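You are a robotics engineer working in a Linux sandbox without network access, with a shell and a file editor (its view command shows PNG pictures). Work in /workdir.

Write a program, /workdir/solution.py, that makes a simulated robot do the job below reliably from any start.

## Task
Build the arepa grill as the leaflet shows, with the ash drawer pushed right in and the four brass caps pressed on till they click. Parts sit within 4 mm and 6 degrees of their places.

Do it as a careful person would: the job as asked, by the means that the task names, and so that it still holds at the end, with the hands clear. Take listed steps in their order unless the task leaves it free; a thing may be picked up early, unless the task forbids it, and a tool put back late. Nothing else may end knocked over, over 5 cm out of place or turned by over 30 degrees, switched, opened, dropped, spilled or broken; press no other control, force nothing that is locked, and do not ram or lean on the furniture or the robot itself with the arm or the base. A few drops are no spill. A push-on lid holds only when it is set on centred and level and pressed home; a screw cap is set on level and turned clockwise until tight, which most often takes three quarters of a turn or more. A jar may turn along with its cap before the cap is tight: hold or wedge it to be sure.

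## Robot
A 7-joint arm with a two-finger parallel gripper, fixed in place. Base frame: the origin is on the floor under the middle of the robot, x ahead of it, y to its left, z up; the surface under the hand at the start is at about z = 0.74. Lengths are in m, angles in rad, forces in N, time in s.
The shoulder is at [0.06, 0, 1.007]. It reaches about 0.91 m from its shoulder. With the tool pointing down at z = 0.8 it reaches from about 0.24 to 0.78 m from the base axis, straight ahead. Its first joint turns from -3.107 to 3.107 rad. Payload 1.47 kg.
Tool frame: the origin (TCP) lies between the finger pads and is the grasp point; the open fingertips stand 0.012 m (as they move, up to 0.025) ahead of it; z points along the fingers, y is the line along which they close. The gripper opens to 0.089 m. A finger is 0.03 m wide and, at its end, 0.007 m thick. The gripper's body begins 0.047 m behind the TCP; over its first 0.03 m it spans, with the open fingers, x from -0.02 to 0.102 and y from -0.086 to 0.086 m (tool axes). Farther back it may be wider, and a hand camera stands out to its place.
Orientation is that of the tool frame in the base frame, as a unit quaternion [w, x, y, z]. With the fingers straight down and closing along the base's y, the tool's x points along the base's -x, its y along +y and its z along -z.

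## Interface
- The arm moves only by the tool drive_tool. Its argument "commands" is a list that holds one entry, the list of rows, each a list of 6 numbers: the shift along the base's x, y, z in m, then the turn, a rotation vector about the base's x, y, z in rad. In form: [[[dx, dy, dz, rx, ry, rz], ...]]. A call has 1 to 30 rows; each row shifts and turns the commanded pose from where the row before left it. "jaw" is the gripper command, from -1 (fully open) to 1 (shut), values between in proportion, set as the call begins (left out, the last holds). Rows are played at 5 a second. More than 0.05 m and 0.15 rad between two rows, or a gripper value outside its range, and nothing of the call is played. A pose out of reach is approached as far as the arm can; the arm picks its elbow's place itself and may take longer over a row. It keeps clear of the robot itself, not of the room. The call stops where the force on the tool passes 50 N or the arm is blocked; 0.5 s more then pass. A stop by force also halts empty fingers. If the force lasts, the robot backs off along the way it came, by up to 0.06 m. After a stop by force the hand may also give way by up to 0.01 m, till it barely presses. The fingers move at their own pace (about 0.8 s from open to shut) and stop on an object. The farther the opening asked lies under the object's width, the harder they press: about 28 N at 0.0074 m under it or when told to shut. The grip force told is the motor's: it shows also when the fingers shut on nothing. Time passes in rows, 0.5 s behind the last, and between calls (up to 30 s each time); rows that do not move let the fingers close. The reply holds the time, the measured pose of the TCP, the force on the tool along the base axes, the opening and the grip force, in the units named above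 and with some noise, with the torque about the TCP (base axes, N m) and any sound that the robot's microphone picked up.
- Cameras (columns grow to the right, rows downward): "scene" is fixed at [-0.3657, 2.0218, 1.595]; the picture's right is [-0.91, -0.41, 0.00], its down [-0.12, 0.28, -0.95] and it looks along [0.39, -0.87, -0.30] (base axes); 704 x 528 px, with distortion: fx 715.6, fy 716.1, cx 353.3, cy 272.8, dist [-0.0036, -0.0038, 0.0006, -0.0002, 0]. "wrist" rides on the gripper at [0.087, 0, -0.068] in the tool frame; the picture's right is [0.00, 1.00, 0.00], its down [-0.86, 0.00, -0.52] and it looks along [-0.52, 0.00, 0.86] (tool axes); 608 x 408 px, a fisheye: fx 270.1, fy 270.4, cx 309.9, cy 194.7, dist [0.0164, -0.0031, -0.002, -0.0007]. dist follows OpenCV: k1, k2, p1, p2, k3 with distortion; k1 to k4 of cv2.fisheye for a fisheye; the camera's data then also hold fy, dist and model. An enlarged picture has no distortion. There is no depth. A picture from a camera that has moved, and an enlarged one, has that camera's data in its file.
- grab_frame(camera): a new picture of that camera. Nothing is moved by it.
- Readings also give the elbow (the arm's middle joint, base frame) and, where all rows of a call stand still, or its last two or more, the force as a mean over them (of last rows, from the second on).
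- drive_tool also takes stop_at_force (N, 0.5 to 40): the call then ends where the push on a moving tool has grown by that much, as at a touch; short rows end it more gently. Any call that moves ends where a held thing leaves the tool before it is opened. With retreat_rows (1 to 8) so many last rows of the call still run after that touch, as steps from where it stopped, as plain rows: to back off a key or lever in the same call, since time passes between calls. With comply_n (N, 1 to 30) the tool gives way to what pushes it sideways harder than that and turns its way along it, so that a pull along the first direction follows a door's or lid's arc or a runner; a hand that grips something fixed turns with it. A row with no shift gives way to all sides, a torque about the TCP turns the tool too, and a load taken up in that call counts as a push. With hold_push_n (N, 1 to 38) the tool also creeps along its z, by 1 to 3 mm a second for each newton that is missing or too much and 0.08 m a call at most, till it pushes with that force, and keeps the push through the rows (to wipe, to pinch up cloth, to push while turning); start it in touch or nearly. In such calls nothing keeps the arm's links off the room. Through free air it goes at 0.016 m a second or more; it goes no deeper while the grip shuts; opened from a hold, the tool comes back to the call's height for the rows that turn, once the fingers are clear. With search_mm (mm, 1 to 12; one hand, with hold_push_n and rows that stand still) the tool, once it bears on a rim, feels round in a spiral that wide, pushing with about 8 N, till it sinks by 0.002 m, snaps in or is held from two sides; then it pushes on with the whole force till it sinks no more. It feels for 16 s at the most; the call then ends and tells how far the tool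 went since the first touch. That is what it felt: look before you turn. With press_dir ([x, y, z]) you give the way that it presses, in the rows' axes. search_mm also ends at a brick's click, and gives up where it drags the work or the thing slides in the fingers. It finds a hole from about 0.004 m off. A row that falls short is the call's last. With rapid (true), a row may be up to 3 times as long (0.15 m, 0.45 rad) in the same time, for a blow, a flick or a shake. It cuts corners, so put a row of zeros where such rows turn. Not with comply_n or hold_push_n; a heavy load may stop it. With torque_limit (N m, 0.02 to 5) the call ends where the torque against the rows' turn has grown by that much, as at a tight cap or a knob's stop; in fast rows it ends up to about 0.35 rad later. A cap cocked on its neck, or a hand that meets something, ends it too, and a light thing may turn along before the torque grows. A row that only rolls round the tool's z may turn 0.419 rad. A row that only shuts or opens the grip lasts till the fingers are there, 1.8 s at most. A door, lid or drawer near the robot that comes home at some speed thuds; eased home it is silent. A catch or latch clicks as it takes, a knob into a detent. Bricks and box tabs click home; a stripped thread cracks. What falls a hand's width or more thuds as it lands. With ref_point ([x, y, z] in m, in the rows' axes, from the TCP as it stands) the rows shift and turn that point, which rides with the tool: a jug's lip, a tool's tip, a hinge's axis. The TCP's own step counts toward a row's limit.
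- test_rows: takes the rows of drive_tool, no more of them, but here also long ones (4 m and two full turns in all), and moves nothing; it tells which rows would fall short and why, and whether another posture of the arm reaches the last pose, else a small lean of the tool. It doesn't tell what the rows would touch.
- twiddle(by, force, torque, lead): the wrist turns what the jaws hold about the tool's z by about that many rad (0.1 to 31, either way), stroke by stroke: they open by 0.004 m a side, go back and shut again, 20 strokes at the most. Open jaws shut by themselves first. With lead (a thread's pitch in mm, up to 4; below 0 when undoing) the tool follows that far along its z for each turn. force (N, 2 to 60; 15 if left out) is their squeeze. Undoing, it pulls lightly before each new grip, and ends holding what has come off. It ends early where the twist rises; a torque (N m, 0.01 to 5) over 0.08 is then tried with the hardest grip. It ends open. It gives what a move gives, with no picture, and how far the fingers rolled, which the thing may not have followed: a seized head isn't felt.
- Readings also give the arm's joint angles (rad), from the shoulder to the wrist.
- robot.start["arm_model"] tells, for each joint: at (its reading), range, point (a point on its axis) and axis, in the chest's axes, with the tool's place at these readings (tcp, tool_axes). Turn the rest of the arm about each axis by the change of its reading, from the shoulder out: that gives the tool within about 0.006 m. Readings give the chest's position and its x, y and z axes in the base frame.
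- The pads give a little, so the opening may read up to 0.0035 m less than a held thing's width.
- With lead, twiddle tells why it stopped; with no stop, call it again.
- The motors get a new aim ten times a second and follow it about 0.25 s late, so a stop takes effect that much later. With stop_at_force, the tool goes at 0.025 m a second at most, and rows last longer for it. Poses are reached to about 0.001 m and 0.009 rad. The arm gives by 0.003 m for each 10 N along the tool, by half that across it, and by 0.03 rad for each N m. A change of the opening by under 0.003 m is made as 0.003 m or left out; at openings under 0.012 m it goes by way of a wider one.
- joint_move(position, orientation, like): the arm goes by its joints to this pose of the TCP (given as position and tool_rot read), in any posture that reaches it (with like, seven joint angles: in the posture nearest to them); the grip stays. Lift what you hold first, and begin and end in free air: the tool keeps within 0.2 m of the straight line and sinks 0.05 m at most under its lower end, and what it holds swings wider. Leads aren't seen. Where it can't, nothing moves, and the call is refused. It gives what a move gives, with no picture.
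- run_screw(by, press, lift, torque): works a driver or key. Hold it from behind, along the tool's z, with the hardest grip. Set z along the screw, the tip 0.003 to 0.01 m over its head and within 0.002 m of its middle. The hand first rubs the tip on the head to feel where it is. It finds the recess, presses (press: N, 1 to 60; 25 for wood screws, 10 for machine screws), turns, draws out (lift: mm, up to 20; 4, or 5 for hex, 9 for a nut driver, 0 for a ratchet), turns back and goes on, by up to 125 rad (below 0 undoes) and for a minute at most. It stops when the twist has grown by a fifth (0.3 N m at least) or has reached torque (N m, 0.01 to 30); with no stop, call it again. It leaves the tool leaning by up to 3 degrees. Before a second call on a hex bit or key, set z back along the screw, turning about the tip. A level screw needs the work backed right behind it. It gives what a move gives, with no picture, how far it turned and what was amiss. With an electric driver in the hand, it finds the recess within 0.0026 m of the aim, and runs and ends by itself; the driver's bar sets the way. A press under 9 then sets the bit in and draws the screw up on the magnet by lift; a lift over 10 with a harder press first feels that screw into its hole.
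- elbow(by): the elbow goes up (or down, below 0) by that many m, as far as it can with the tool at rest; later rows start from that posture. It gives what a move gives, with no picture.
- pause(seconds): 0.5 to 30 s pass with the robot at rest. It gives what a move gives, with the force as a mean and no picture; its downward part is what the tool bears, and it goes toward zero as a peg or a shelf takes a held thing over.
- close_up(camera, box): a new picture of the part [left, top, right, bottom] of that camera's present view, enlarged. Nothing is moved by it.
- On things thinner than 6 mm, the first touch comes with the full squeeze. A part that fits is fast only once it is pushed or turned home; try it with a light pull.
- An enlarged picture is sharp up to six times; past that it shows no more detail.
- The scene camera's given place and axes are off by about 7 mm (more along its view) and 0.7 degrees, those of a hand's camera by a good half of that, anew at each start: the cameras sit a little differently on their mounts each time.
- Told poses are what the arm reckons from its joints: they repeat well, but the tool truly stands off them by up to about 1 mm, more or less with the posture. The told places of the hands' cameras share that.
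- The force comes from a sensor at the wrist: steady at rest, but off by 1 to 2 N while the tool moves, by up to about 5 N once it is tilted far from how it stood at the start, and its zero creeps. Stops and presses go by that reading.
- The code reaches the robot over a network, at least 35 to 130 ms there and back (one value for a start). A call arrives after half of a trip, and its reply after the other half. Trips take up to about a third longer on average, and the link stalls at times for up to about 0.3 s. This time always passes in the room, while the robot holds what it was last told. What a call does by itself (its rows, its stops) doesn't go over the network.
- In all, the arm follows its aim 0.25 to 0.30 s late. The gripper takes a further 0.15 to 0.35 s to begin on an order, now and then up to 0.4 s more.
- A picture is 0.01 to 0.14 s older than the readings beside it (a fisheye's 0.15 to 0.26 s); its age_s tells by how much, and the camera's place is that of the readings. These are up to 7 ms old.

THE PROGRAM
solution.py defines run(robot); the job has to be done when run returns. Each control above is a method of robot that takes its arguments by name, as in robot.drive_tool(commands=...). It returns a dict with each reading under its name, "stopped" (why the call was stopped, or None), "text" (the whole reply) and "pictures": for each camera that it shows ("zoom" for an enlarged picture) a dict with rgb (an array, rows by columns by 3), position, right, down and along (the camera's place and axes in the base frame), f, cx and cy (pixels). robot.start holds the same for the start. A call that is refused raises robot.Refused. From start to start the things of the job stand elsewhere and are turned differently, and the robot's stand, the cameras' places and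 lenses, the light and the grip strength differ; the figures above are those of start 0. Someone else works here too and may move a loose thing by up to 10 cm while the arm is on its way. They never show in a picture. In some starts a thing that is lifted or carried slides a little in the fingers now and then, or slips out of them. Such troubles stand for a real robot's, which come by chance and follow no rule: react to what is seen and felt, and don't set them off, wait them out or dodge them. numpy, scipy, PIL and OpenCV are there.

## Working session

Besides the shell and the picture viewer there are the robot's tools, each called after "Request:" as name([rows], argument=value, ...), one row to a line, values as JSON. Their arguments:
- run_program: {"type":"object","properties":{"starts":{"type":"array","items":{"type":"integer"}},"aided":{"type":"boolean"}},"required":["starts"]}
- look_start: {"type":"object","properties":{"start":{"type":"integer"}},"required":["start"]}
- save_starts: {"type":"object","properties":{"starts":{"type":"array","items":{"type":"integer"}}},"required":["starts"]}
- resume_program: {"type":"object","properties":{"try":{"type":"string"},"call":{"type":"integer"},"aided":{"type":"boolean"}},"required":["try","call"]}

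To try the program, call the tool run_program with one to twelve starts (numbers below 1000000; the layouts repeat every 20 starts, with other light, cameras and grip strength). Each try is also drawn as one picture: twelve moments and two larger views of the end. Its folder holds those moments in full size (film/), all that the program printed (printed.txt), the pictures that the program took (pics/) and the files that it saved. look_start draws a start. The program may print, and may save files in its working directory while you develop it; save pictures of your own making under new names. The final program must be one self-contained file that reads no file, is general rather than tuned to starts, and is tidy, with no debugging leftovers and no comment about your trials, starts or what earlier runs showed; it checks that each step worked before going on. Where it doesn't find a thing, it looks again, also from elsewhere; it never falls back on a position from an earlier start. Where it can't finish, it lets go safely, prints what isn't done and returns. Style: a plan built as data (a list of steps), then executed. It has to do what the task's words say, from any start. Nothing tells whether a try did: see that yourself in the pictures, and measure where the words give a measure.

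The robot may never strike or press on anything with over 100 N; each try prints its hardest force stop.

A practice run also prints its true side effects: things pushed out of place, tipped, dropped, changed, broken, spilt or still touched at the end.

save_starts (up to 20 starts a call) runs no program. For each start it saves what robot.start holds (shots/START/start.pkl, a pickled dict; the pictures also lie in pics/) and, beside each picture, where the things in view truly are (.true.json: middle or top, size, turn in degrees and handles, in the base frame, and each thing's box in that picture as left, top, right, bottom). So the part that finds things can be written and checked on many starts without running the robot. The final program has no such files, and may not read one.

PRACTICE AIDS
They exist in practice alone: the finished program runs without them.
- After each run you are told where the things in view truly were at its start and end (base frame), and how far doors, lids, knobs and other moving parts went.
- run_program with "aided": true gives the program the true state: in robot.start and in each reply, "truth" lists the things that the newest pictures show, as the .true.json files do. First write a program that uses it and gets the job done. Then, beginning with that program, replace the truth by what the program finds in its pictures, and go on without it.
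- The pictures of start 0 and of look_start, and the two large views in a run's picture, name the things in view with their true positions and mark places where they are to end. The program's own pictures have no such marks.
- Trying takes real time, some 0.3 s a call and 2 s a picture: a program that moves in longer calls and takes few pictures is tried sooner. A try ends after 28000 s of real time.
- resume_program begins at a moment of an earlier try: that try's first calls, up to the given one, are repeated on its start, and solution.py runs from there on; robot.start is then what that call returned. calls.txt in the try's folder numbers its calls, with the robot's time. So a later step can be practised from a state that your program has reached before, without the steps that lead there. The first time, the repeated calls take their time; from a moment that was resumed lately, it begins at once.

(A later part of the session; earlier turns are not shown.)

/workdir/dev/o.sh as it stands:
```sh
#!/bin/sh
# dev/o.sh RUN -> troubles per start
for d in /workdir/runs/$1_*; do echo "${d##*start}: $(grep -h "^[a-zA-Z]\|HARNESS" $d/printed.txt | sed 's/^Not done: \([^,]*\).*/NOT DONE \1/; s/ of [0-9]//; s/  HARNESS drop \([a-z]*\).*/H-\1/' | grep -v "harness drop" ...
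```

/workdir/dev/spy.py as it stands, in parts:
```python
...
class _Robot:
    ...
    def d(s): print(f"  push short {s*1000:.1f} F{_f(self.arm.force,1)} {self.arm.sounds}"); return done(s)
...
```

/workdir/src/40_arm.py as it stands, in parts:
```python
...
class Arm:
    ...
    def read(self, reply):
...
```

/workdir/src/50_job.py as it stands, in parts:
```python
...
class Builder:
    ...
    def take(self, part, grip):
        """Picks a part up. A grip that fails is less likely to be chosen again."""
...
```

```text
                                                                                                                                                                                                                                                                                                                                                                                                                                                                                                                                                                                                                                                                                                                                                                                                                                                                                                                                                                                                                                                                                                                                                                                                                                                                                                                                                                                                                                                                                                                                                                                                                                                                                                                                                                                                                                                                                                                                         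                                                                                                                                                                                                                                                                                                                                                                                                                                                                                                                                                                                                                      END c612 t1185 cpu83 real1751 rss478

start 99: the program ran to its end; ended at 919 s after 473 calls; force stops 0; side effects: none; picture: runs/019_start99/film.png
truly, at the start (base frame, m): grill base middle [0.492, 0.022, 0.757], turned -71.0 degrees; grooved corner post middle [0.435, 0.39, 0.813], turned -90.0 degrees; grooved corner post middle [0.435, 0.336, 0.813], turned -90.0 degrees; grooved corner post middle [0.435, 0.282, 0.813], turned -90.0 degrees; grooved corner post middle [0.435, 0.228, 0.813], turned -90.0 degrees; notched side panel middle [0.689, 0.315, 0.797], turned -90.0 degrees; ledged end panel middle [0.584, 0.315, 0.797], turned -90.0 degrees; notched side panel middle [0.639, 0.315, 0.797], turned -90.0 degrees; ledged end panel middle [0.531, 0.315, 0.797], turned -90.0 degrees; ash drawer middle [0.773, -0.402, 0.749], turned 79.0 degrees; charcoal grate middle [0.605, -0.201, 0.762], turned 0.0 degrees; grill bar middle [0.399, -0.368, 0.765], turned 0.0 degrees; grill bar middle [0.427, -0.368, 0.765], turned 0.0 degrees; grill bar middle [0.453, -0.368, 0.765], turned 0.0 degrees; grill bar middle [0.481, -0.368, 0.765], turned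 0.0 degrees; grill bar middle [0.509, -0.368, 0.765], turned 0.0 degrees
truly, at the end (base frame, m): grill base middle [0.578, 0.026, 0.757], turned -69.0 degrees; grooved corner post middle [0.549, -0.097, 0.816], turned -160.0 degrees; grooved corner post middle [0.475, 0.099, 0.816], turned -70.0 degrees; grooved corner post middle [0.681, -0.048, 0.816], turned -70.0 degrees; grooved corner post middle [0.607, 0.149, 0.816], turned -69.0 degrees; notched side panel middle [0.512, 0.001, 0.821], turned 111.0 degrees; ledged end panel middle [0.615, -0.072, 0.821], turned -160.0 degrees; notched side panel middle [0.644, 0.05, 0.821], turned 111.0 degrees; ledged end panel middle [0.542, 0.124, 0.821], turned -159.0 degrees; ash drawer middle [0.563, 0.019, 0.761], turned -69.0 degrees; charcoal grate middle [0.579, 0.025, 0.828], turned 110.0 degrees; grill bar middle [0.553, 0.096, 0.863], turned 111.0 degrees; grill bar middle [0.563, 0.068, 0.863], turned -70.0 degrees; grill bar middle [0.574, 0.04, 0.863], turned 110.0 degrees; grill bar middle [0.584, 0.012, 0.863], turned 110.0 degrees; grill bar middle [0.595, -0.017, 0.863], turned 110.0 degrees
                                                                                                                                                                                                                                                                                                                                                                                                                                                                                                                                                                                                                                                                                                                                                                                                                                                                                                                                                                                                                                                                                                                                                                                                                                                                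                                                                                                                                                                                                                                                                                                                                                                                                                                                                                                                                                                                                                                                                                                                                                                                                                                                                                                                                                                                                                                                                                                                                                                                                                                                                                                END c473 t919 cpu63 real1439 rss463

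start 100: the program ran to its end; ended at 968 s after 479 calls; force stops 0; side effects: none; picture: runs/019_start100/film.png
truly, at the start (base frame, m): grill base middle [0.522, 0.043, 0.757], turned -161.0 degrees; grooved corner post middle [0.435, 0.39, 0.813], turned -90.0 degrees; grooved corner post middle [0.435, 0.336, 0.813], turned -90.0 degrees; grooved corner post middle [0.435, 0.282, 0.813], turned -90.0 degrees; grooved corner post middle [0.435, 0.228, 0.813], turned -90.0 degrees; notched side panel middle [0.689, 0.315, 0.797], turned -90.0 degrees; ledged end panel middle [0.584, 0.315, 0.797], turned -90.0 degrees; notched side panel middle [0.639, 0.315, 0.797], turned -90.0 degrees; ledged end panel middle [0.531, 0.315, 0.797], turned -90.0 degrees; ash drawer middle [0.724, -0.5, 0.749], turned 17.0 degrees; charcoal grate middle [0.643, -0.213, 0.762], turned 1.0 degrees; grill bar middle [0.399, -0.368, 0.765], turned 0.0 degrees; grill bar middle [0.427, -0.368, 0.765], turned 0.0 degrees; grill bar middle [0.453, -0.368, 0.765], turned 0.0 degrees; grill bar middle [0.481, -0.368, 0.765], turned 0.0 degrees; grill bar middle [0.509, -0.368, 0.765], turned 0.0 degrees
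truly, at the end (base frame, m): grill base middle [0.555, 0.022, 0.757], turned -115.0 degrees; grooved corner post middle [0.447, -0.043, 0.815], turned 155.0 degrees; grooved corner post middle [0.537, 0.147, 0.816], turned -115.0 degrees; grooved corner post middle [0.573, -0.103, 0.816], turned -116.0 degrees; grooved corner post middle [0.664, 0.086, 0.816], turned -115.0 degrees; notched side panel middle [0.492, 0.052, 0.821], turned -115.0 degrees; ledged end panel middle [0.51, -0.073, 0.821], turned 154.0 degrees; notched side panel middle [0.619, -0.008, 0.821], turned -115.0 degrees; ledged end panel middle [0.601, 0.116, 0.821], turned 154.0 degrees; ash drawer middle [0.54, 0.028, 0.761], turned -115.0 degrees; charcoal grate middle [0.556, 0.021, 0.828], turned 64.0 degrees; grill bar middle [0.587, 0.089, 0.863], turned 65.0 degrees; grill bar middle [0.575, 0.062, 0.863], turned 65.0 degrees; grill bar middle [0.563, 0.035, 0.863], turned 65.0 degrees; grill bar middle [0.55, 0.008, 0.863], turned 65.0 degrees; grill bar middle [0.537, -0.019, 0.863], turned 65.0 degrees
                                                                                                                                                                                                                                                                                                                                                                                                                                                                                                                                                                                                                                                                                                                                                                                                                                                                                                                                                                                                                                                                                                                                                                                                                                                                                                                                            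                                                                                                                                                                                                                                                                                                                                                                                                                                                                                                                                                                                                                                                                                                                                                                                                                                                                                                                                                                                                                                                                                                                                                                                                                    END c479 t967 cpu62 real1521 rss461

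start 101: the program ran to its end; ended at 1235 s after 617 calls; force stops 0; side effects: none; picture: runs/019_start101/film.png
truly, at the start (base frame, m): grill base middle [0.617, -0.081, 0.757], turned 103.0 degrees; grooved corner post middle [0.485, 0.29, 0.813], turned -90.0 degrees; grooved corner post middle [0.485, 0.236, 0.813], turned -90.0 degrees; grooved corner post middle [0.485, 0.182, 0.813], turned -90.0 degrees; grooved corner post middle [0.485, 0.128, 0.813], turned -90.0 degrees; notched side panel middle [0.739, 0.215, 0.797], turned -90.0 degrees; ledged end panel middle [0.634, 0.215, 0.797], turned -90.0 degrees; notched side panel middle [0.689, 0.215, 0.797], turned -90.0 degrees; ledged end panel middle [0.581, 0.215, 0.797], turned -90.0 degrees; ash drawer middle [0.747, -0.527, 0.749], turned 50.0 degrees; charcoal grate middle [0.691, -0.304, 0.762], turned 0.0 degrees; grill bar middle [0.449, -0.468, 0.765], turned 0.0 degrees; grill bar middle [0.477, -0.468, 0.765], turned 0.0 degrees; grill bar middle [0.503, -0.468, 0.765], turned 0.0 degrees; grill bar middle [0.531, -0.468, 0.765], turned 0.0 degrees; grill bar middle [0.559, -0.468, 0.765], turned 0.0 degrees
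truly, at the end (base frame, m): grill base middle [0.577, -0.089, 0.757], turned -30.0 degrees; grooved corner post middle [0.632, -0.203, 0.816], turned -30.0 degrees; grooved corner post middle [0.451, -0.097, 0.815], turned -121.0 degrees; grooved corner post middle [0.703, -0.082, 0.815], turned -120.0 degrees; grooved corner post middle [0.522, 0.025, 0.815], turned -120.0 degrees; notched side panel middle [0.542, -0.15, 0.821], turned 150.0 degrees; ledged end panel middle [0.668, -0.143, 0.821], turned -120.0 degrees; notched side panel middle [0.613, -0.029, 0.821], turned 149.0 degrees; ledged end panel middle [0.487, -0.036, 0.821], turned -120.0 degrees; ash drawer middle [0.569, -0.103, 0.761], turned -30.0 degrees; charcoal grate middle [0.578, -0.09, 0.828], turned 150.0 degrees; grill bar middle [0.513, -0.051, 0.863], turned 150.0 degrees; grill bar middle [0.538, -0.068, 0.863], turned 150.0 degrees; grill bar middle [0.565, -0.082, 0.863], turned 150.0 degrees; grill bar middle [0.591, -0.097, 0.863], turned 150.0 degrees; grill bar middle [0.617, -0.112, 0.863], turned 150.0 degrees
                                                                                                                                                                                                                                                                                                                                                                                                                                                                                                                                                                                                                                                                                                                                                                                                                                                                                                                                                                                                                                                                                                                                                                                                                                                                                                                             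                                                                                                                                                                                                                                                                                                                                                                                                                                                                                                                                                                                                                                                                                                                                                                                                                                                                                                                                                                                                                                                                                                                                                                                                                                 END c617 t1235 cpu105 real1803 rss458

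start 103: the program ran to its end; ended at 1032 s after 532 calls; force stops 0; side effects: none; picture: runs/019_start103/film.png
truly, at the start (base frame, m): grill base middle [0.566, -0.021, 0.757], turned -153.0 degrees; grooved corner post middle [0.435, 0.34, 0.813], turned -90.0 degrees; grooved corner post middle [0.435, 0.286, 0.813], turned -90.0 degrees; grooved corner post middle [0.435, 0.232, 0.813], turned -90.0 degrees; grooved corner post middle [0.435, 0.178, 0.813], turned -90.0 degrees; notched side panel middle [0.689, 0.265, 0.797], turned -90.0 degrees; ledged end panel middle [0.584, 0.265, 0.797], turned -90.0 degrees; notched side panel middle [0.639, 0.265, 0.797], turned -90.0 degrees; ledged end panel middle [0.531, 0.265, 0.797], turned -90.0 degrees; ash drawer middle [0.804, -0.43, 0.749], turned -100.0 degrees; charcoal grate middle [0.637, -0.248, 0.762], turned -8.0 degrees; grill bar middle [0.399, -0.418, 0.765], turned 0.0 degrees; grill bar middle [0.427, -0.418, 0.765], turned 0.0 degrees; grill bar middle [0.453, -0.418, 0.765], turned 0.0 degrees; grill bar middle [0.481, -0.418, 0.765], turned 0.0 degrees; grill bar middle [0.509, -0.418, 0.765], turned 0.0 degrees
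truly, at the end (base frame, m): grill base middle [0.57, -0.032, 0.757], turned -72.0 degrees; grooved corner post middle [0.537, -0.154, 0.815], turned -72.0 degrees; grooved corner post middle [0.471, 0.045, 0.815], turned -72.0 degrees; grooved corner post middle [0.67, -0.11, 0.816], turned -72.0 degrees; grooved corner post middle [0.604, 0.089, 0.815], turned -72.0 degrees; notched side panel middle [0.504, -0.055, 0.821], turned 109.0 degrees; ledged end panel middle [0.604, -0.132, 0.821], turned -162.0 degrees; notched side panel middle [0.637, -0.011, 0.821], turned 108.0 degrees; ledged end panel middle [0.538, 0.068, 0.821], turned -162.0 degrees; ash drawer middle [0.555, -0.037, 0.761], turned -72.0 degrees; charcoal grate middle [0.571, -0.033, 0.828], turned 108.0 degrees; grill bar middle [0.548, 0.038, 0.863], turned 108.0 degrees; grill bar middle [0.557, 0.01, 0.863], turned 108.0 degrees; grill bar middle [0.567, -0.019, 0.863], turned 108.0 degrees; grill bar middle [0.577, -0.047, 0.863], turned 108.0 degrees; grill bar middle [0.586, -0.075, 0.863], turned 108.0 degrees
                                                                                                                                                                                                                                                                                                                                                                                                                                                                                                                                                                                                                                                                                                                                                                                                                                                                                                                                                                                                                                                                                                                                                                                                                                                                                                                                      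                                                                                                                                                                                                                                                                                                                                                                                                                                                                                                                                                                                                                                                                                                                                                                                                                                                                                                                                                                                                                                                                                                                                                                                                                         END c532 t1032 cpu74 real1576 rss495

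start 106: the program ran to its end; ended at 1836 s after 696 calls; force stops 0; side effects: none; picture: runs/019_start106/film.png
truly, at the start (base frame, m): grill base middle [0.387, 0.029, 0.757], turned -88.0 degrees; grooved corner post middle [0.385, 0.39, 0.813], turned -90.0 degrees; grooved corner post middle [0.385, 0.336, 0.813], turned -90.0 degrees; grooved corner post middle [0.385, 0.282, 0.813], turned -90.0 degrees; grooved corner post middle [0.385, 0.228, 0.813], turned -90.0 degrees; notched side panel middle [0.639, 0.315, 0.797], turned -90.0 degrees; ledged end panel middle [0.534, 0.315, 0.797], turned -90.0 degrees; notched side panel middle [0.589, 0.315, 0.797], turned -90.0 degrees; ledged end panel middle [0.481, 0.315, 0.797], turned -90.0 degrees; ash drawer middle [0.633, -0.408, 0.749], turned -5.0 degrees; charcoal grate middle [0.623, -0.084, 0.762], turned -84.0 degrees; grill bar middle [0.349, -0.368, 0.765], turned 0.0 degrees; grill bar middle [0.377, -0.368, 0.765], turned 0.0 degrees; grill bar middle [0.403, -0.368, 0.765], turned 0.0 degrees; grill bar middle [0.431, -0.368, 0.765], turned 0.0 degrees; grill bar middle [0.459, -0.368, 0.765], turned 0.0 degrees
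truly, at the end (base frame, m): grill base middle [0.46, 0.001, 0.757], turned -50.0 degrees; grooved corner post middle [0.473, -0.124, 0.816], turned 131.0 degrees; grooved corner post middle [0.339, 0.037, 0.815], turned -140.0 degrees; grooved corner post middle [0.581, -0.036, 0.815], turned -50.0 degrees; grooved corner post middle [0.447, 0.126, 0.815], turned -51.0 degrees; notched side panel middle [0.406, -0.043, 0.821], turned 129.0 degrees; ledged end panel middle [0.485, -0.154, 0.803], turned -41.0 degrees; notched side panel middle [0.515, 0.044, 0.821], turned 129.0 degrees; ledged end panel middle [0.392, 0.081, 0.821], turned -140.0 degrees; ash drawer middle [0.633, -0.408, 0.749], turned -5.0 degrees; charcoal grate middle [0.573, -0.187, 0.762], turned -137.0 degrees; grill bar middle [0.349, -0.368, 0.765], turned 0.0 degrees; grill bar middle [0.377, -0.368, 0.765], turned 0.0 degrees; grill bar middle [0.403, -0.368, 0.765], turned 0.0 degrees; grill bar middle [0.431, -0.368, 0.765], turned 0.0 degrees; grill bar middle [0.459, -0.368, 0.765], turned 0.0 degrees
                                                                                                                                                                                                                                                                                                                                                                                                                                                                                                                                                                                                                                                                                                                                                                                                                                                                                                                                                                                                                                                                                                                                                                                                                                                                                                                                             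                                                                                                                                                                                                                                                                                                                                                                                                                                                                                                                                                                                                                                                                                                                                                                                                                                                                                                                                                                                                                                                                                                                                                                                                                 END c696 t1836 cpu584 real2480 rss479
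```

```bash
cd /workdir; dev/o.sh 019 | cut -c1-600
```

```text
100:  unfolds 4
101: post 4: the post did not go down;post 4: the post is not seen in the fingers; unfolds 2
103: base: the fingers did not close on the part; unfolds 5
106: end panel 2: the arm was stopped on its way;4x end panel 2: there is no grip for the end panel;NOT DONE end panel 2; unfolds 6
92: bar 2: the arm was stopped on its way;2x bar 2: the fingers did not close on the part;4x bar 6: there is no grip for the bar;NOT DONE bar 6; unfolds 4
93:  unfolds 6
94:  unfolds 4
95:  unfolds 6
96: post 4: the arm was stopped on its way;post 4: the post was not found; unfolds 4
97:  unfolds 3
98: cap 4: the arm was stopped on its way; unfolds 6
99: base: the base did not follow;bar 2: the fingers met something; unfolds 4
```

```bash
cd /workdir && grep -A60 'end panel 2 of 2 c' runs/019_start106/printed.txt | head -60 | cut -c1-200; echo; grep -A60 '== bar 2 of 6' runs/019_start92/printed.txt | grep -v '^  s' | head -60 | cut -c1-200
```

```text
== end panel 2 of 2 c255 t501 cpu38 real852 rss283
  take end panel [535.0 314.3 749.4] cost 0.0 lean 0 w 3 stretch 0.499 roll -57
  s65 c257 end panel sup 0.95/171 d[0.3 0.8 0.2][-0.9 -0.3 0.0]
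    c263 t519 at [526.7 -81.5 978.3] F[-0.5 0.3 -0.4] w0.0 stopped in row 19: the held thing left the tool; the commanded pose is now the measured one  
end panel 2 of 2: the arm was stopped on its way
  HUNT end panel c264 t521 from [527 -82 939]
    views 3: 0.52 [643 -165 12] t90 | 0.45 [608 -192 12] t90 | 0.45 [492 -21 21] t90
    views 6: 0.44 [637 -166 12] t90 | 0.34 [633 -164 20] t114
== end panel 2 of 2 c277 t545 cpu45 real903 rss444
  HUNT end panel c283 t572 from [611 -121 751]
    views 3: 0.60 [564 -186 12] t90 | 0.50 [609 -147 40] t76 | 0.46 [613 -149 60] t90
    views 6: 0.30* [612 -121 13] t90
    views 9: 0.47 [612 -120 16] t92 | 0.45* [611 -121 12] t90 | 0.45 [598 -137 28] t119
    views 12: 0.48 [619 -117 12] t90 | 0.39 [603 -141 30] t122 | 0.27* [611 -119 11] t90
    views 15: 0.66 [595 -151 12] t90 | 0.64 [526 -216 12] t90 | 0.62 [571 -174 12] t90
    views 18: 0.59 [581 -167 14] t90 | 0.52 [599 -148 8] t90 | 0.49 [605 -145 13] t90
  HUNT end panel c325 t675 from [601 -132 753]
    views 3: 0.61* [583 -167 14] t90 | 0.57 [578 -172 12] t90 | 0.56 [610 -148 35] t87
    views 6: 0.63* [580 -168 14] t90
  HUNT end panel c344 t736 from [616 -149 754]
    views 3: 0.64* [578 -171 14] t90 | 0.62 [618 -156 12] t90 | 0.54 [607 -144 12] t90
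    views 6: 0.61 [581 -167 13] t90 | 0.52* [577 -172 13] t91 | 0.52 [592 -158 12] t90
  HUNT end panel c364 t801 from [602 -131 752]
    views 3: 0.63* [583 -166 14] t90 | 0.62 [577 -170 12] t90 | 0.53 [611 -147 35] t86
    views 6: 0.59 [583 -167 11] t90
  HUNT end panel c383 t858 from [603 -130 750]
    views 3: 0.58 [579 -172 12] t90 | 0.57* [584 -167 13] t90 | 0.54 [610 -148 36] t89
    views 6: 0.64* [581 -167 14] t91
end panel 2 of 2: there is no grip for the end panel
== end panel 2 of 2 c396 t883 cpu177 real1366 rss479
  HUNT end panel c401 t919 from [601 -132 753]
    views 3: 0.61* [582 -165 14] t90 | 0.58 [576 -170 12] t90 | 0.51 [612 -144 41] t98
    views 6: 0.61* [581 -167 15] t91 | 0.47 [601 -150 12] t90 | 0.21 [606 -161 -1] t115
  HUNT end panel c421 t982 from [602 -131 755]
  unfold c421
    views 3: 0.60* [583 -166 15] t91 | 0.60 [577 -170 12] t90 | 0.54 [611 -147 35] t87
    views 6: 0.61* [581 -167 14] t90 | 0.58 [603 -148 13] t90 | 0.35 [597 -163 34] t88
  HUNT end panel c444 t1051 from [602 -131 753]
    views 3: 0.61* [584 -166 15] t90 | 0.58 [579 -172 12] t90 | 0.52 [609 -149 35] t78
    views 6: 0.60* [581 -167 14] t90 | 0.34 [580 -168 34] t117
  HUNT end panel c465 t1115 from [602 -131 753]
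    views 3: 0.62* [583 -166 14] t90 | 0.62 [577 -170 12] t90 | 0.52 [610 -148 35] t90
    views 6: 0.66 [581 -168 14] t90
  HUNT end panel c484 t1178 from [602 -131 753]
    views 3: 0.61* [584 -166 15] t90 | 0.58 [579 -172 12] t90 | 0.54 [610 -147 37] t89
    views 6: 0.60 [581 -168 14] t90
end panel 2 of 2: there is no grip for the end panel
== end panel 2 of 2 c497 t1202 cpu314 real1751 rss479
  HUNT end panel c503 t1240 from [602 -131 754]
    views 3: 0.63* [584 -166 14] t90 | 0.61 [579 -171 12] t90 | 0.51 [609 -144 46] t86
    views 6: 0.62* [581 -168 14] t90
  HUNT end panel c523 t1303 from [603 -131 753]
  unfold c523
    views 3: 0.60* [584 -166 15] t90 | 0.58 [578 -171 12] t90 | 0.52 [610 -147 37] t88
    views 6: 0.64 [581 -168 14] t90 | 0.46 [601 -149 11] t91
  HUNT end panel c543 t1368 from [602 -132 753]
    views 3: 0.60* [584 -166 15] t90 | 0.58 [579 -172 12] t90 | 0.52 [531 -83 9] t92
    views 6: 0.65 [581 -167 14] t90
  HUNT end panel c562 t1430 from [602 -131 753]
    views 3: 0.66 [564 -186 12] t90 | 0.62* [583 -166 15] t90 | 0.59 [577 -169 12] t90

== bar 2 of 6 c290 t578 cpu43 real985 rss309
  take bar [376.3 -468.6 765.3] cost 0.0 lean 0 w 10 stretch 0.490 roll 34
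    c299 t593 at [399.0 -421.4 818.2] F[0.0 -0.2 0.2] w0.0 stopped in row 4: the held thing left the tool; the commanded pose is now the measured one  
bar 2 of 6: the arm was stopped on its way
  HUNT bar c300 t595 from [399 -421 798]
    views 3: 0.52* [571 -48 123] t0 | 0.33 [375 -458 18] t0 | 0.31 [378 -455 31] t2
    views 6: 0.37 [575 -51 116] t0 | 0.36* [571 -48 123] t0
== bar 2 of 6 c313 t620 cpu48 real1034 rss445
  take bar [574.7 -51.4 856.4] cost 0.0 lean 0 w 10 stretch 0.457 roll -17
bar 2 of 6: the fingers did not close on the part
  HUNT bar c321 t634 from [568 -51 859]
    views 3: 0.51* [567 -53 117] t0 | 0.42 [479 -182 7] t0 | 0.35 [576 -45 128] t1
    views 6: 0.43 [563 -53 94] t0 | 0.41* [566 -54 116] t0 | 0.38* [571 -47 128] t0
== bar 2 of 6 c334 t654 cpu55 real1081 rss446
  take bar [563.4 -53.0 834.0] cost 0.0 lean 0 w 10 stretch 0.440 roll 163
bar 2 of 6: the fingers did not close on the part
  HUNT bar c345 t676 from [559 -45 833]
    views 3: 0.51 [561 -45 76] t0 | 0.40* [559 -45 93] t0 | 0.33 [575 -44 129] t2
    views 6: 0.55 [559 -38 76] t0 | 0.40* [558 -45 92] t0
== bar 2 of 6 c359 t702 cpu61 real1148 rss450
  take bar [404.3 -468.8 765.3] cost 0.0 lean 0 w 10 stretch 0.506 roll 37
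    c372 t737 at [570.3 -47.0 884.2] F[-0.6 0.9 1.1] w9.7 touch  
  let go at [-46.0 0.9 124.0] F[-0.6 0.9 1.1] w9.7
== bar 3 of 6 c375 t740 cpu68 real1198 rss450
  take bar [432.3 -469.0 765.3] cost 0.0 lean 0 w 10 stretch 0.523 roll 39
    c387 t771 at [578.4 -76.1 883.4] F[-0.7 1.5 0.6] w9.7 touch  
  let go at [-15.5 1.7 123.5] F[-0.7 1.5 0.6] w9.7
== bar 4 of 6 c390 t774 cpu76 real1249 rss450
  take bar [460.3 -469.2 765.3] cost 0.0 lean 0 w 10 stretch 0.541 roll 41
  let go at [14.5 1.5 122.9] F[-1.4 1.0 7.7] w9.7
== bar 5 of 6 c406 t810 cpu84 real1296 rss450
  take bar [488.3 -469.3 765.3] cost 0.0 lean 0 w 10 stretch 0.560 roll 43
  let go at [44.8 1.4 122.6] F[-1.2 1.9 7.5] w9.7
== bar 6 of 6 c419 t842 cpu92 real1353 rss450
bar 6 of 6: there is no grip for the bar
== bar 6 of 6 c419 t842 cpu104 real1367 rss450
bar 6 of 6: there is no grip for the bar
== bar 6 of 6 c419 t842 cpu117 real1379 rss450
bar 6 of 6: there is no grip for the bar
== bar 6 of 6 c419 t842 cpu128 real1392 rss450
bar 6 of 6: there is no grip for the bar
Not done: bar 6 of 6, cap 1 of 4, cap 2 of 4, cap 3 of 4, cap 4 of 4, withdrawing
                                                                                                                                                                                                        
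```

View /workdir/runs/019_start106/film.png

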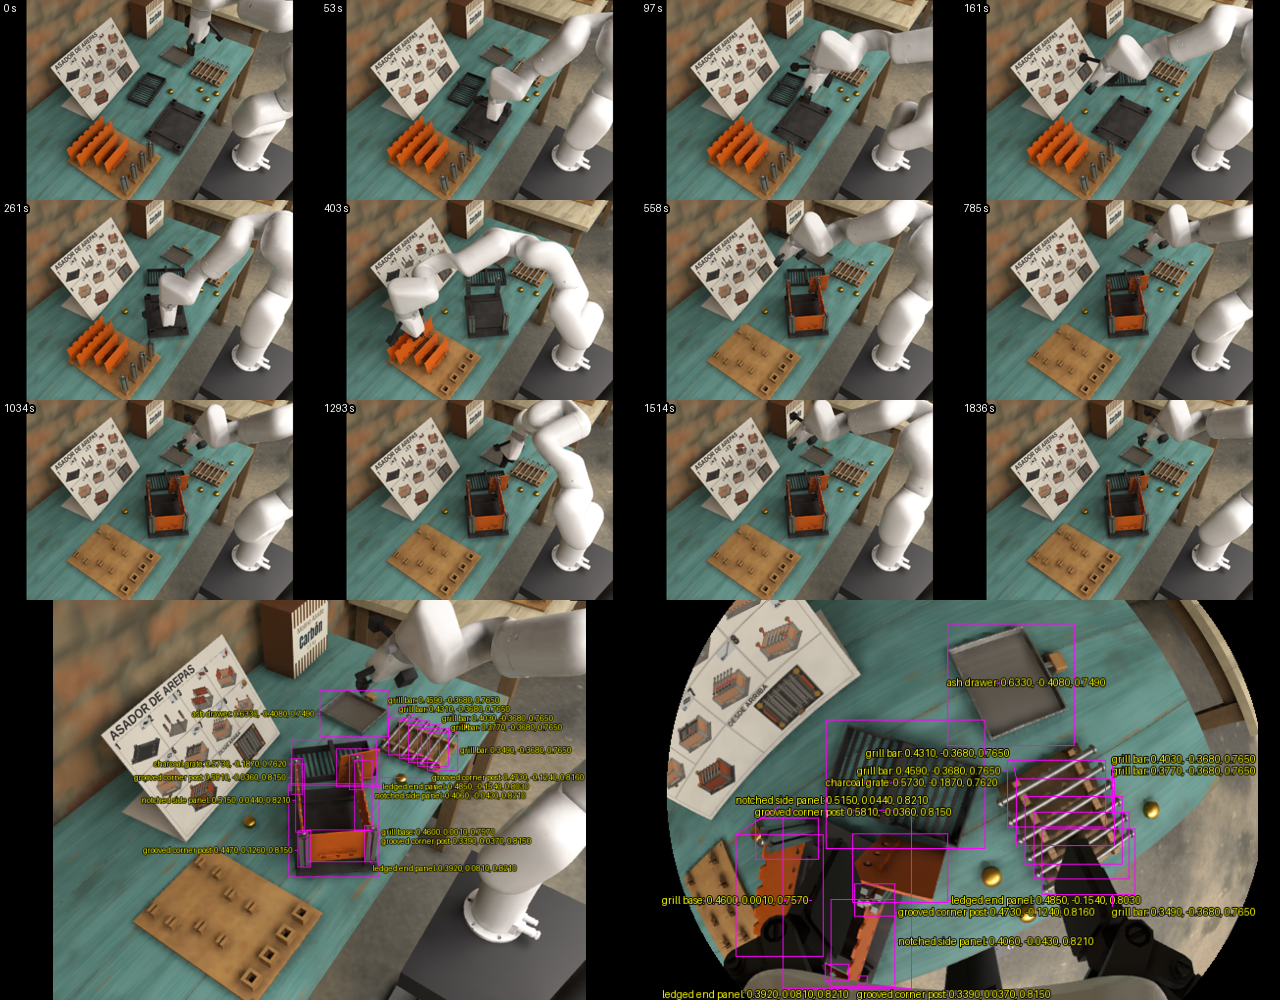

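View /workdir/runs/019_start92/film.png

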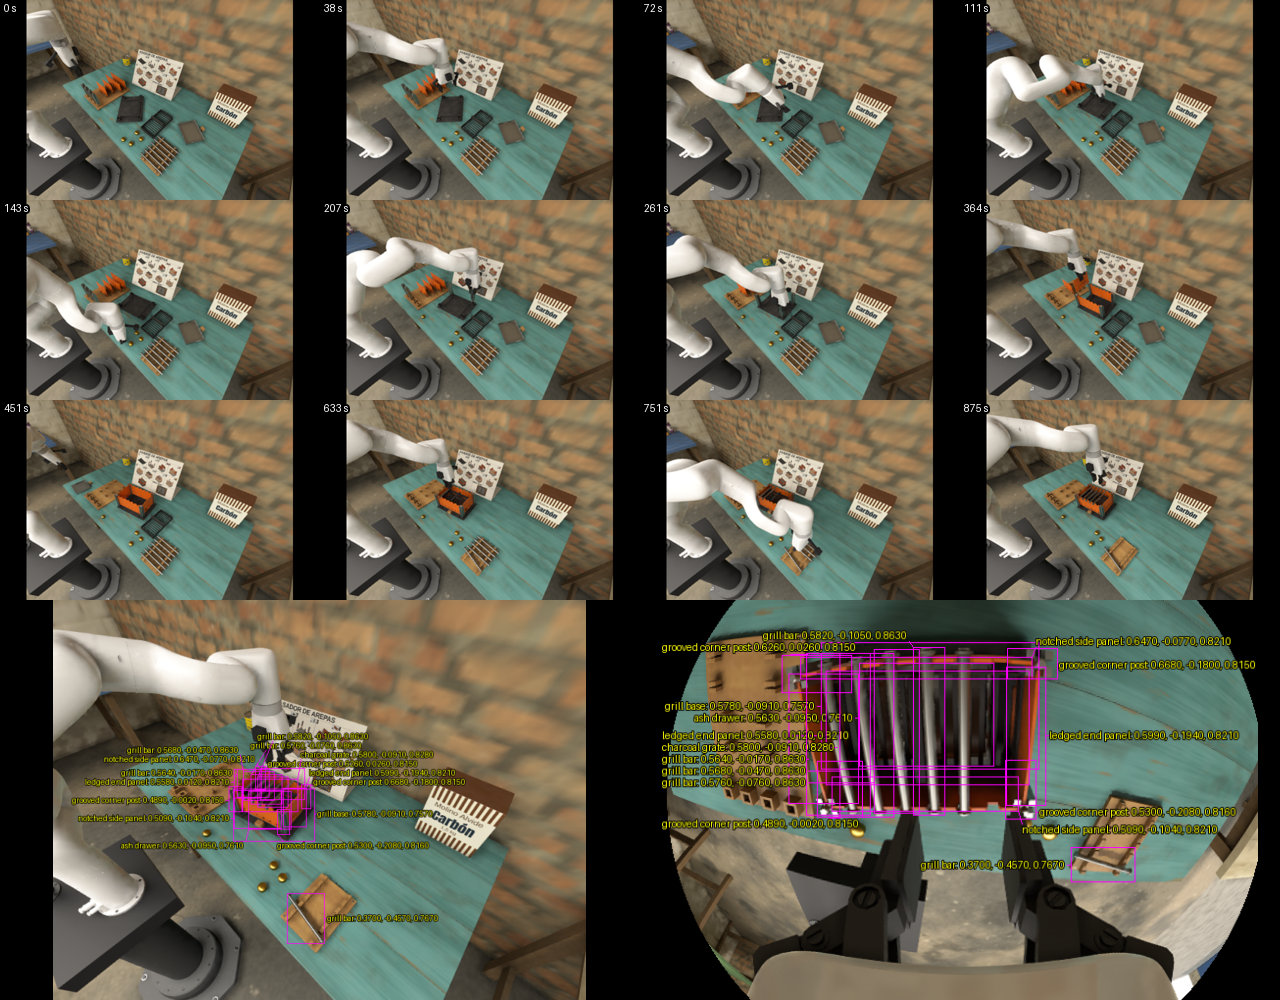

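```bash
cd /workdir && cat > dev/slips.py <<'E'
import glob,re,sys
n=0
for f in sorted(glob.glob('/workdir/runs/01[2-9]_*/printed.txt')+glob.glob('/workdir/runs/0[2-9]?_*/printed.txt')):
    if '/017' in f: continue
    L=open(f).read().splitlines(); take=None; n+=1; c=0; k=0
    for i,l in enumerate(L):
        if l.startswith('  take'): take=l; k+=1
        m=re.search(r'c(\d+) t(\d+) at \[(.*?)\].* w([\d.]+) stopped in row (\d+): the held thing left',l)
        if m and float(m[4])<2 and take:
            p=[float(x) for x in re.search(r'\[(.*?)\]',take)[1].split()]; q=[float(x) for x in m[3].split()]
            print(f.split('/')[-2].replace('start',''),'take#',k,take.split('[')[0][7:],'t',m[2],'row',m[5],'moved %.0f'%((p[0]-q[0])**2+(p[1]-q[1])**2)**.5,'z',q[2], 'DONE' if not any('Not done' in x for x in L) else 'not')
print(n)
E
python3 dev/slips.py; cat src/37_search.py
```

```text
012_2 take# 3 post  t 545 row 11 moved 137 z 1008.3 not
013_28 take# 7 post  t 361 row 10 moved 228 z 1008.1 DONE
014_21 take# 6 side panel  t 322 row 4 moved 28 z 985.3 not
014_25 take# 12 drawer  t 527 row 4 moved 81 z 914.6 not
014_25 take# 23 cap  t 857 row 5 moved 1 z 921.7 not
014_27 take# 12 drawer  t 526 row 6 moved 79 z 935.6 not
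014_33 take# 10 side panel  t 446 row 4 moved 19 z 979.6 not
015_21 take# 20 cap  t 986 row 10 moved 204 z 916.5 not
015_25 take# 2 cap  t 137 row 2 moved 4 z 787.8 not
015_29 take# 10 drawer  t 431 row 8 moved 213 z 824.2 not
015_34 take# 1 cap  t 112 row 12 moved 188 z 797.8 not
015_35 take# 23 cap  t 914 row 3 moved 0 z 781.2 not
016_42 take# 20 cap  t 984 row 1 moved 3 z 780.4 DONE
016_47 take# 20 bar  t 853 row 4 moved 37 z 811.5 DONE
016_58 take# 6 post  t 534 row 8 moved 168 z 894.3 DONE
018_80 take# 16 drawer  t 677 row 6 moved 81 z 808.6 not
018_82 take# 14 grate  t 796 row 7 moved 127 z 838.8 DONE
018_82 take# 18 bar  t 947 row 17 moved 214 z 839.3 DONE
018_82 take# 23 bar  t 1145 row 21 moved 238 z 917.0 DONE
018_85 take# 2 cap  t 141 row 7 moved 32 z 808.3 not
018_85 take# 15 drawer  t 714 row 5 moved 77 z 812.9 not
018_89 take# 4 post  t 264 row 8 moved 130 z 894.4 not
018_89 take# 15 drawer  t 768 row 4 moved 74 z 810.0 not
019_106 take# 11 end panel  t 519 row 19 moved 396 z 978.3 not
019_92 take# 14 bar  t 593 row 4 moved 52 z 818.2 not
019_96 take# 7 post  t 346 row 9 moved 97 z 893.6 DONE
66

# ----------------------------------------------------------------------- parts that have fallen

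def resting(name, x=0, y=0):
    """A part's pose, turned by so many degrees, with its middle over the origin and its lowest point on it."""
    shape, pose = SHAPES[name], turn(x * DEG, y * DEG)
    return shift(*-apply(pose, shape.middle)[:2], -apply(pose, shape.corners)[:, 2].min()) @ pose


# The ways in which each part comes to lie on level ground, the handiest first.
RESTS = {name: [resting(name, *angles) for angles in turns] for name, turns in {
    "post": [(0, 90), (0, 0)], "side panel": [(90, 0)], "end panel": [(90, 0)], "drawer": [(0, 0)], "grate": [(0, 0)],
    "bar": [(0, 0)], "cap": [(0, 0), (0, 90), (0, 180)]}.items()}


def level_axes(shape, pose):
    """A frame within a posed shape: at its middle, with the base frame's axes."""
    return inv(pose) @ shift(*apply(pose, shape.middle))


class Overhead(View):
    """A view of the bench, redrawn as if the camera had looked straight down, with the edges and the brass
    in it that belong neither to the bench's paint nor to a known thing."""

    SIZE, SLANTS = 600, 12

    def __init__(self, view, scene, known):
        half, focal, eye = self.SIZE / 2, view.focal[0], view.pose[:3, 3]
        places = np.dstack([*(np.mgrid[:self.SIZE, :self.SIZE][::-1] - half) / focal, np.ones((self.SIZE, self.SIZE))])
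        places = eye + places * [1, -1, -1] * (eye[2] - scene.height)
        pixels = view.project(places)
        super().__init__(dict(rgb=sample(view.rgb, pixels), f=focal, cx=half, cy=half, position=eye,
                              right=[1, 0, 0], down=[0, -1, 0], along=[0, 0, -1]), [], np.eye(4))
        self.seen = view.shows(pixels) & ~grown(hidden_by(self, view.hand), 2 * CELL) & (values_at(scene.to_clutter, places) > 0)
        colours = cv2.GaussianBlur(self.rgb.astype(np.float32), (0, 0), 1)
        redness, known_caps = tint(colours, 0, 1), hidden_by(self, [thing for thing in known if thing[0] is SHAPES["cap"]])
        brass = (tint(colours, 1, 2) - 0.8 * redness > 0.55) & (np.abs(redness - 0.25) < 0.35)
        self.brass = cv2.GaussianBlur((brass & self.seen & ~grown(known_caps, 2 * CELL)).astype(np.float32), (0, 0), 5)
        painted = shrunk(grown(redness < 0.42 * np.percentile(redness[self.seen], 10), CELL), 5 * CELL)
        slope = (self.slopes[0] + 1j * self.slopes[1]) / (colours.mean(axis=2, keepdims=True) + 25)
        slope = np.sqrt(ndimage.gaussian_filter((slope ** 2).mean(axis=2), 0.8))
        lines = cv2.Canny(*(np.rint(1000 * part).astype(np.int16) for part in (slope.real, slope.imag)), 20, 35, L2gradient=True)
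        rows, columns = np.nonzero(self.seen & ~painted & (lines > 0))
        slant = np.angle(slope[rows, columns]) + np.pi / 2
        marks = [np.zeros((1, 4))]
        for thing in known:
            trace = Trace(self, *thing, [other for other in known if other is not thing], fillers=True)
            marks += [self.marks(trace.pixels + run * trace.tangent, np.angle(trace.tangent @ [1, 1j])) for run in range(-4, 5, 2)]
        new = cKDTree(np.vstack(marks)).query(self.marks(np.column_stack([columns, rows]), slant))[0] > 2.5
        self.gaps = []
        for number in range(self.SLANTS):
            alike = new & (np.abs(wrap(slant - number * np.pi / self.SLANTS, np.pi)) < 14 * DEG)
            empty = np.ones((self.SIZE, self.SIZE), np.uint8)
            empty[rows[alike], columns[alike]] = 0
            self.gaps.append(np.minimum(cv2.distanceTransform(empty, cv2.DIST_L2, 5), 99))
        self.blur = self.field = None

    @staticmethod
    def marks(pixels, slants):
        return np.column_stack([pixels, 2.5 * np.cos(2 * slants), 2.5 * np.sin(2 * slants)])

    def cells(self, x, y, z):
        scale = self.focal[0] / np.minimum(z, -0.01)
        return tuple(np.clip(scale * part + self.SIZE / 2 + 0.5, 0, self.SIZE - 1).astype(int) for part in (y, -x))

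    def brass_at(self, points):
        return self.brass[self.cells(*(points - self.pose[:3, 3]).T)]

    def edges_at(self, points, along, blur):
        """How much nearer than is usual thereabouts an edge runs to each point, in that point's direction."""
        if blur != self.blur:
            near = [np.exp(-gap ** 2 / (2 * blur ** 2)) for gap in self.gaps]
            self.blur, self.field = blur, np.array([(some - cv2.blur(some, (31, 31))) * self.seen for some in near])
        x, y, z = points - self.pose[:3, 3, None, None].astype(np.float32)
        slant = np.arctan2(along[1] * z - along[2] * y, along[2] * x - along[0] * z)
        return self.field[(np.rint(slant * self.SLANTS / np.pi).astype(int) % self.SLANTS, *self.cells(x, y, z))]


class Hunt:
    """A search for a part that lies more or less in one of its RESTS. A try is the place of the part's
    middle, two tilts and a yaw."""

    def __init__(self, name, rest, overheads, scene):
        shape, view = SHAPES[name], overheads[0]
        self.name, self.overheads, self.scene, self.rng = name, overheads, scene, np.random.default_rng(0)
        self.centred = shift(*-apply(rest, shape.middle)) @ rest
        skin = apply(self.centred, shape.skin(shape.radius / 5))
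        self.underside = skin[np.argsort(skin[:, 2] + 3 * MM * self.rng.random(len(skin)))[:40]]
        size = np.ptp(skin, axis=0) / 2
        self.lowest, tall = scene.height + size[2], size[2] > 2 * size[:2].max()
        traces = [Trace(view, shape, shift(*view.pose[:3, 3] - shape.radius * place) @ self.centred, [])
                  for place in (box(2, 2, (6, 6))[::2] if tall else np.array([[0, 0, 6]]))]
        local, along = (np.vstack(parts) for parts in zip(*((trace.local, trace.along) for trace in traces)))
        few = self.rng.permutation(len(local))[:60]
        self.outline, self.along = apply(self.centred, local[few]), along[few]
        self.one_side = self.outline[:, size[:2].argmin()] > 0
        levers = np.maximum(size[1::-1], size[2])
        self.free = np.r_[1, 1, 1, levers > 20 * MM, name != "cap" or abs(rest[2, 2]) < 0.5]
        self.scale = np.r_[1, 1, 1.5, 1.5 / np.maximum(levers, 20 * MM), 1 / np.hypot(*size[:2])] * MM

    @staticmethod
    def placed(tries, points, shifted=True):
        turned = Rotation.from_euler("xyz", tries[:, 3:]).as_matrix() @ points.T + shifted * tries[:, :3, None]
        return np.moveaxis(turned.astype(np.float32), 1, 0)

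    def strewn(self, around, radius, ground, count=5000):
        """Tries round a place, most of them resting on the ground, which is a grid of heights."""
        rng, tries = self.rng, np.zeros((count, 6))
        tries[:, :2] = around + radius * rng.uniform(-1, 1, (count, 2)) * rng.random((count, 1)) ** 0.3
        tries[:, 3:5] = rng.laplace(0, 9 * DEG, (count, 2)) * (rng.random((count, 1)) < 0.7) * self.free[3:5]
        tries[:, 5] = rng.uniform(-np.pi, np.pi, count) * self.free[5]
        points = np.moveaxis(self.placed(tries, self.underside), 0, -1)
        above = (values_at(ground, points) - points[..., 2]).max(axis=1) - self.lowest
        tries[:, 2] = self.lowest + above * np.minimum(5 * rng.random(count), 1)
        return tries

    def merits(self, tries, blur):
        points, along = self.placed(tries, self.outline), self.placed(tries, self.along, shifted=False)
        values = np.mean([view.edges_at(points, along, blur) for view in self.overheads], axis=0)
        one, other = values[:, self.one_side].mean(axis=1), values[:, ~self.one_side].mean(axis=1)
        merits = (one + other) / 2 - np.abs(one - other) / 4
        if self.name == "cap":
            merits = (merits + np.mean([view.brass_at(tries[:, :3]) for view in self.overheads], axis=0)) / 2
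        sunk = (self.lowest - self.scene.height) * np.cos(tries[:, 3:5]).prod(axis=1) - tries[:, 2] + self.scene.height
        return merits * (values_at(self.scene.to_edge, tries) > -10 * MM) * (sunk < 2 * MM)

    def best(self, around, radius, ground):
        """The likeliest poses, as (merit, pose) pairs."""
        batches = [self.strewn(around, radius, ground) for _ in range(30)]
        for blur in np.repeat((4, 3, 2.5) if self.name == "bar" else (4, 2.5, 1.5, 1.2), 3):
            merits = np.concatenate([self.merits(batch, blur) for batch in batches])
            tries = np.vstack(batches)
            chosen = best_apart(tries / self.scale, merits, 14, int(15 * blur + 10), 4000)
            seeds, size = tries[chosen], (50, len(chosen), 6)
            steps = [self.rng.standard_normal(size) * self.rng.choice([0, 0.6, 1.5], size) for _ in range(4)]
            batches = [seeds, *(np.vstack(seeds + blur * self.free * self.scale * step) for step in steps)]
        return [(merit, flat(*seed[:3], seed[5]) @ turn(y=seed[4]) @ turn(x=seed[3]) @ self.centred)
                for merit, seed in zip(merits[chosen], seeds)]


Find = namedtuple("Find", "merit support pose fitter")


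class Finder:
    """Looks for a part that has gone astray, among the known things of a scene."""

    def __init__(self, scene, part):
        self.scene, self.name, self.shape = scene, part.name, part.shape
        self.known, self.ground = scene.solids(without=[part]), scene.relief([part]) + scene.height
        self.twins = [other.middle() for other in scene.named(part.name) if other is not part]

    def judged(self, pose, views, spread, pivot, doubt=0.0):
        """A fit's support and pose. One in which the part would float, or sink into something, counts for less."""
        pose, support, _ = fit(self.shape, pose, views, spread, self.known, pivot)
        if any(np.linalg.norm(apply(pose, self.shape.middle) - twin) < 9 * MM for twin in self.twins):
            return 0.0, pose
        gap = abs(self.scene.gaps(apply(pose, self.shape.skin(3 * MM)), self.known).min())
        return support - doubt - np.interp(gap, [2 * MM, 6 * MM], [0, 0.15]), pose

    def fit_in_place(self, pose, views):
        return self.judged(pose, views, np.repeat([0.8 * MM, 0.4 * DEG], 3), shift(*self.shape.middle))

    def fit_fallen(self, pose, views):
        """The part lying level on the ground, unless it plainly fits better otherwise."""
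        shape, spans = self.shape, np.var(self.shape.corners, axis=0)
        turns = np.minimum(2.5 * MM / np.sqrt(spans.sum() - spans), 16 * DEG) * [1, self.name != "bar", self.name != "cap"]
        _, pose = free = self.judged(pose, views, np.r_[np.full(3, 3.5 * MM), turns], shift(*shape.middle), doubt=0.08)
        askew = min((pose @ inv(rest) for rest in RESTS[self.name]), key=tilt_of)
        height = np.percentile(values_at(self.ground, apply(pose, shape.skin(shape.radius / 5))), 70)
        if tilt_of(askew) > 20 * DEG or abs(height - askew[2, 3]) > 25 * MM:
            return free
        level = flat(*apply(pose, shape.middle)[:2], height, yaw_of(askew)) @ inv(askew) @ pose
        level = self.judged(level, views, [3 * MM, 3 * MM, 0.5 * MM, 0, 0, 2 * DEG], level_axes(shape, level))
        return max(level, free, key=lambda pair: pair[0])

    def likeliest(self, views, around, guesses):
        """The likely finds at the likeliest place in views from three sides, be it round a place or at a guessed pose."""
        overheads = [Overhead(view, self.scene, self.known) for view in views]
        hints = [(0.35, pose, fitter) for pose in guesses for fitter in (self.fit_in_place, self.fit_fallen)]
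        for rest in RESTS[self.name]:
            hints += [(*pair, self.fit_fallen) for pair in Hunt(self.name, rest, overheads, self.scene).best(around, 0.17, self.ground)[:8]]
        finds = sorted((Find(merit, *fitter(pose, views), fitter) for merit, pose, fitter in hints), key=lambda f: -f.merit - f.support)
        middles = np.array([apply(find.pose, self.shape.middle) for find in finds])
        if finds[0].merit + finds[0].support < 0.65:
            return []
        return [find for find, middle in zip(finds, middles) if np.linalg.norm(middle - middles[0]) < 30 * MM]

    def surest(self, finds, views):
        """The support and pose of the find that close views bear out best, taken together and one by one."""
        def mended(support, pose):
            alone = [fit(self.shape, pose, [view], np.repeat([1 * MM, 0], 3), self.known).support for view in views]
            return (support + np.mean(alone)) / 2 * (support > 0.2), pose

        fits = sorted((find.fitter(find.pose, views) for find in finds), key=lambda pair: -pair[0])
        return max(itertools.starmap(mended, fits[:12]), key=lambda pair: pair[0])
```

```bash
cd /workdir && cat dev/h4.py; cat dev/fl.py; cat dev/g4.py
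```

```text
# ---- harness: lets go of parts on the way; the real recovery follows
_H={'done':set(),'rng':None}
_ODDS={'post':.55,'drawer':.7,'cap':.65,'bar':.12,'grate':.35}
_travel0=Builder.travel
def _travel(b,goal,opening=None):
    part=b.held; arm=b.arm
    if _H['rng'] is None: _H['rng']=np.random.default_rng(int(arm.robot.start['pictures']['wrist']['rgb'].astype(np.int64).sum()))
    rng=_H['rng']
    if part and id(part) not in _H['done']:
        _H['done'].add(id(part))
        if rng.random()<_ODDS.get(part.name,0):
            arm.lift_elbow(); rows=arm.rows_through([*b.crossing(goal),goal],.9); k=int(rng.uniform(0,1)*len(rows))
            if k>2: arm.drive(rows[:k-2])
            arm.drive(rows[max(k-2,0):k+1]+[STILL]*3,jaw=1-2*(b.held_by.width+.005)/FULL_OPENING); arm.aim=arm.pose
            print(f"  HARNESS drop {part.name} row {k}/{len(rows)} at {_f(part.middle()-[0,0,b.scene.height],d=0)}")
            arm.grip(0); raise Trouble('harness drop')
    return _travel0(b,goal,opening)
Builder.travel=_travel
# falls: python dev/fl.py [name] -> list;  fall(tag) loads one
exec(open('/workdir/dev/tools.py').read())
def dview(d):
    rgb=cv2.imdecode(d['rgb'],1) if d['rgb'].ndim<3 else d['rgb']
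    v=View(dict(rgb=rgb,f=d['focal'][0],fy=d['focal'][1],cx=d['centre'][0],cy=d['centre'][1],position=d['told'][:3,3],right=d['told'][:3,0],down=d['told'][:3,1],along=d['told'][:3,2]),[(finger_shape(round(d['opening'],3)),d['tool'])],np.eye(4))
    v.fisheye=d['fisheye']; v.pose=d['pose']; v.tool=d['tool']; return v
FALLS=sorted(glob.glob('/workdir/runs/01[6-9]_*/fall*.pkl')+glob.glob('/workdir/runs/0[2-9]*/fall*.pkl'))
tag=lambda f:f.split('start')[1].replace('/fall','.')[:-4]
def fall(t):
    f=[f for f in FALLS if tag(f)==t][-1]; D=pickle.load(open(f,'rb')); D['V']=[dview(d) for d in D['views']]
    sc=Scene(D['height']); sc.to_edge=D['edge'].astype(float); sc.to_clutter=D['clutter'].astype(float)
    sc.things=[Thing(n,P) for n,P,c in D['things']]
    for t,(n,P,c) in zip(sc.things,D['things']):
        if isinstance(c,int): t.hand_over(sc.things[c if sc.things[c].name in('base','rack','holder') else c-1])
    D['scene']=sc; return D
# python dev/g4.py tags -> hunt offline, uncached, against the truth in the views
exec(open('/workdir/dev/fl.py').read())
import time
for t in sys.argv[1:]:
    D=fall(t); sc=D['scene']; name=D['name']; sh=SHAPES[name]; t0=time.time(); part=Thing(name,D['pose']); F=Finder(sc,part)
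    fs=F.likeliest(D['V'][:3],apply(D['pose'],sh.middle)[:2],[D['pose'],*D.get('guesses',[])])
    if not fs: print(t,name,'none',flush=True); continue
    c=apply(fs[0].pose,sh.middle); line=f"{t} {name} {fs[0].merit:.2f}+{fs[0].support:.2f} t{tilt_of(fs[0].pose)/DEG:.0f} {((c-[0,0,sc.height])*1e3).round()} n{len(fs)}"
    ts=[x for d in D['views'][:3] for x in d.get('truth') or [] if name in x['name']]
    if ts: x=min(ts,key=lambda x:np.linalg.norm(c-x['centre'])); line+=f" e{np.linalg.norm(c-x['centre'])*1e3:.0f} true tilt {x['tilt']}"
    z=sorted([f.fitter(f.pose,D['V'][3:6]) for f in fs],key=lambda x:-x[0]); line+=' > '+' '.join(f"{s:.2f}t{tilt_of(p)/DEG:.0f}" for s,p in z[:3])
    print(line,f'{time.time()-t0:.0f}s',flush=True)
```

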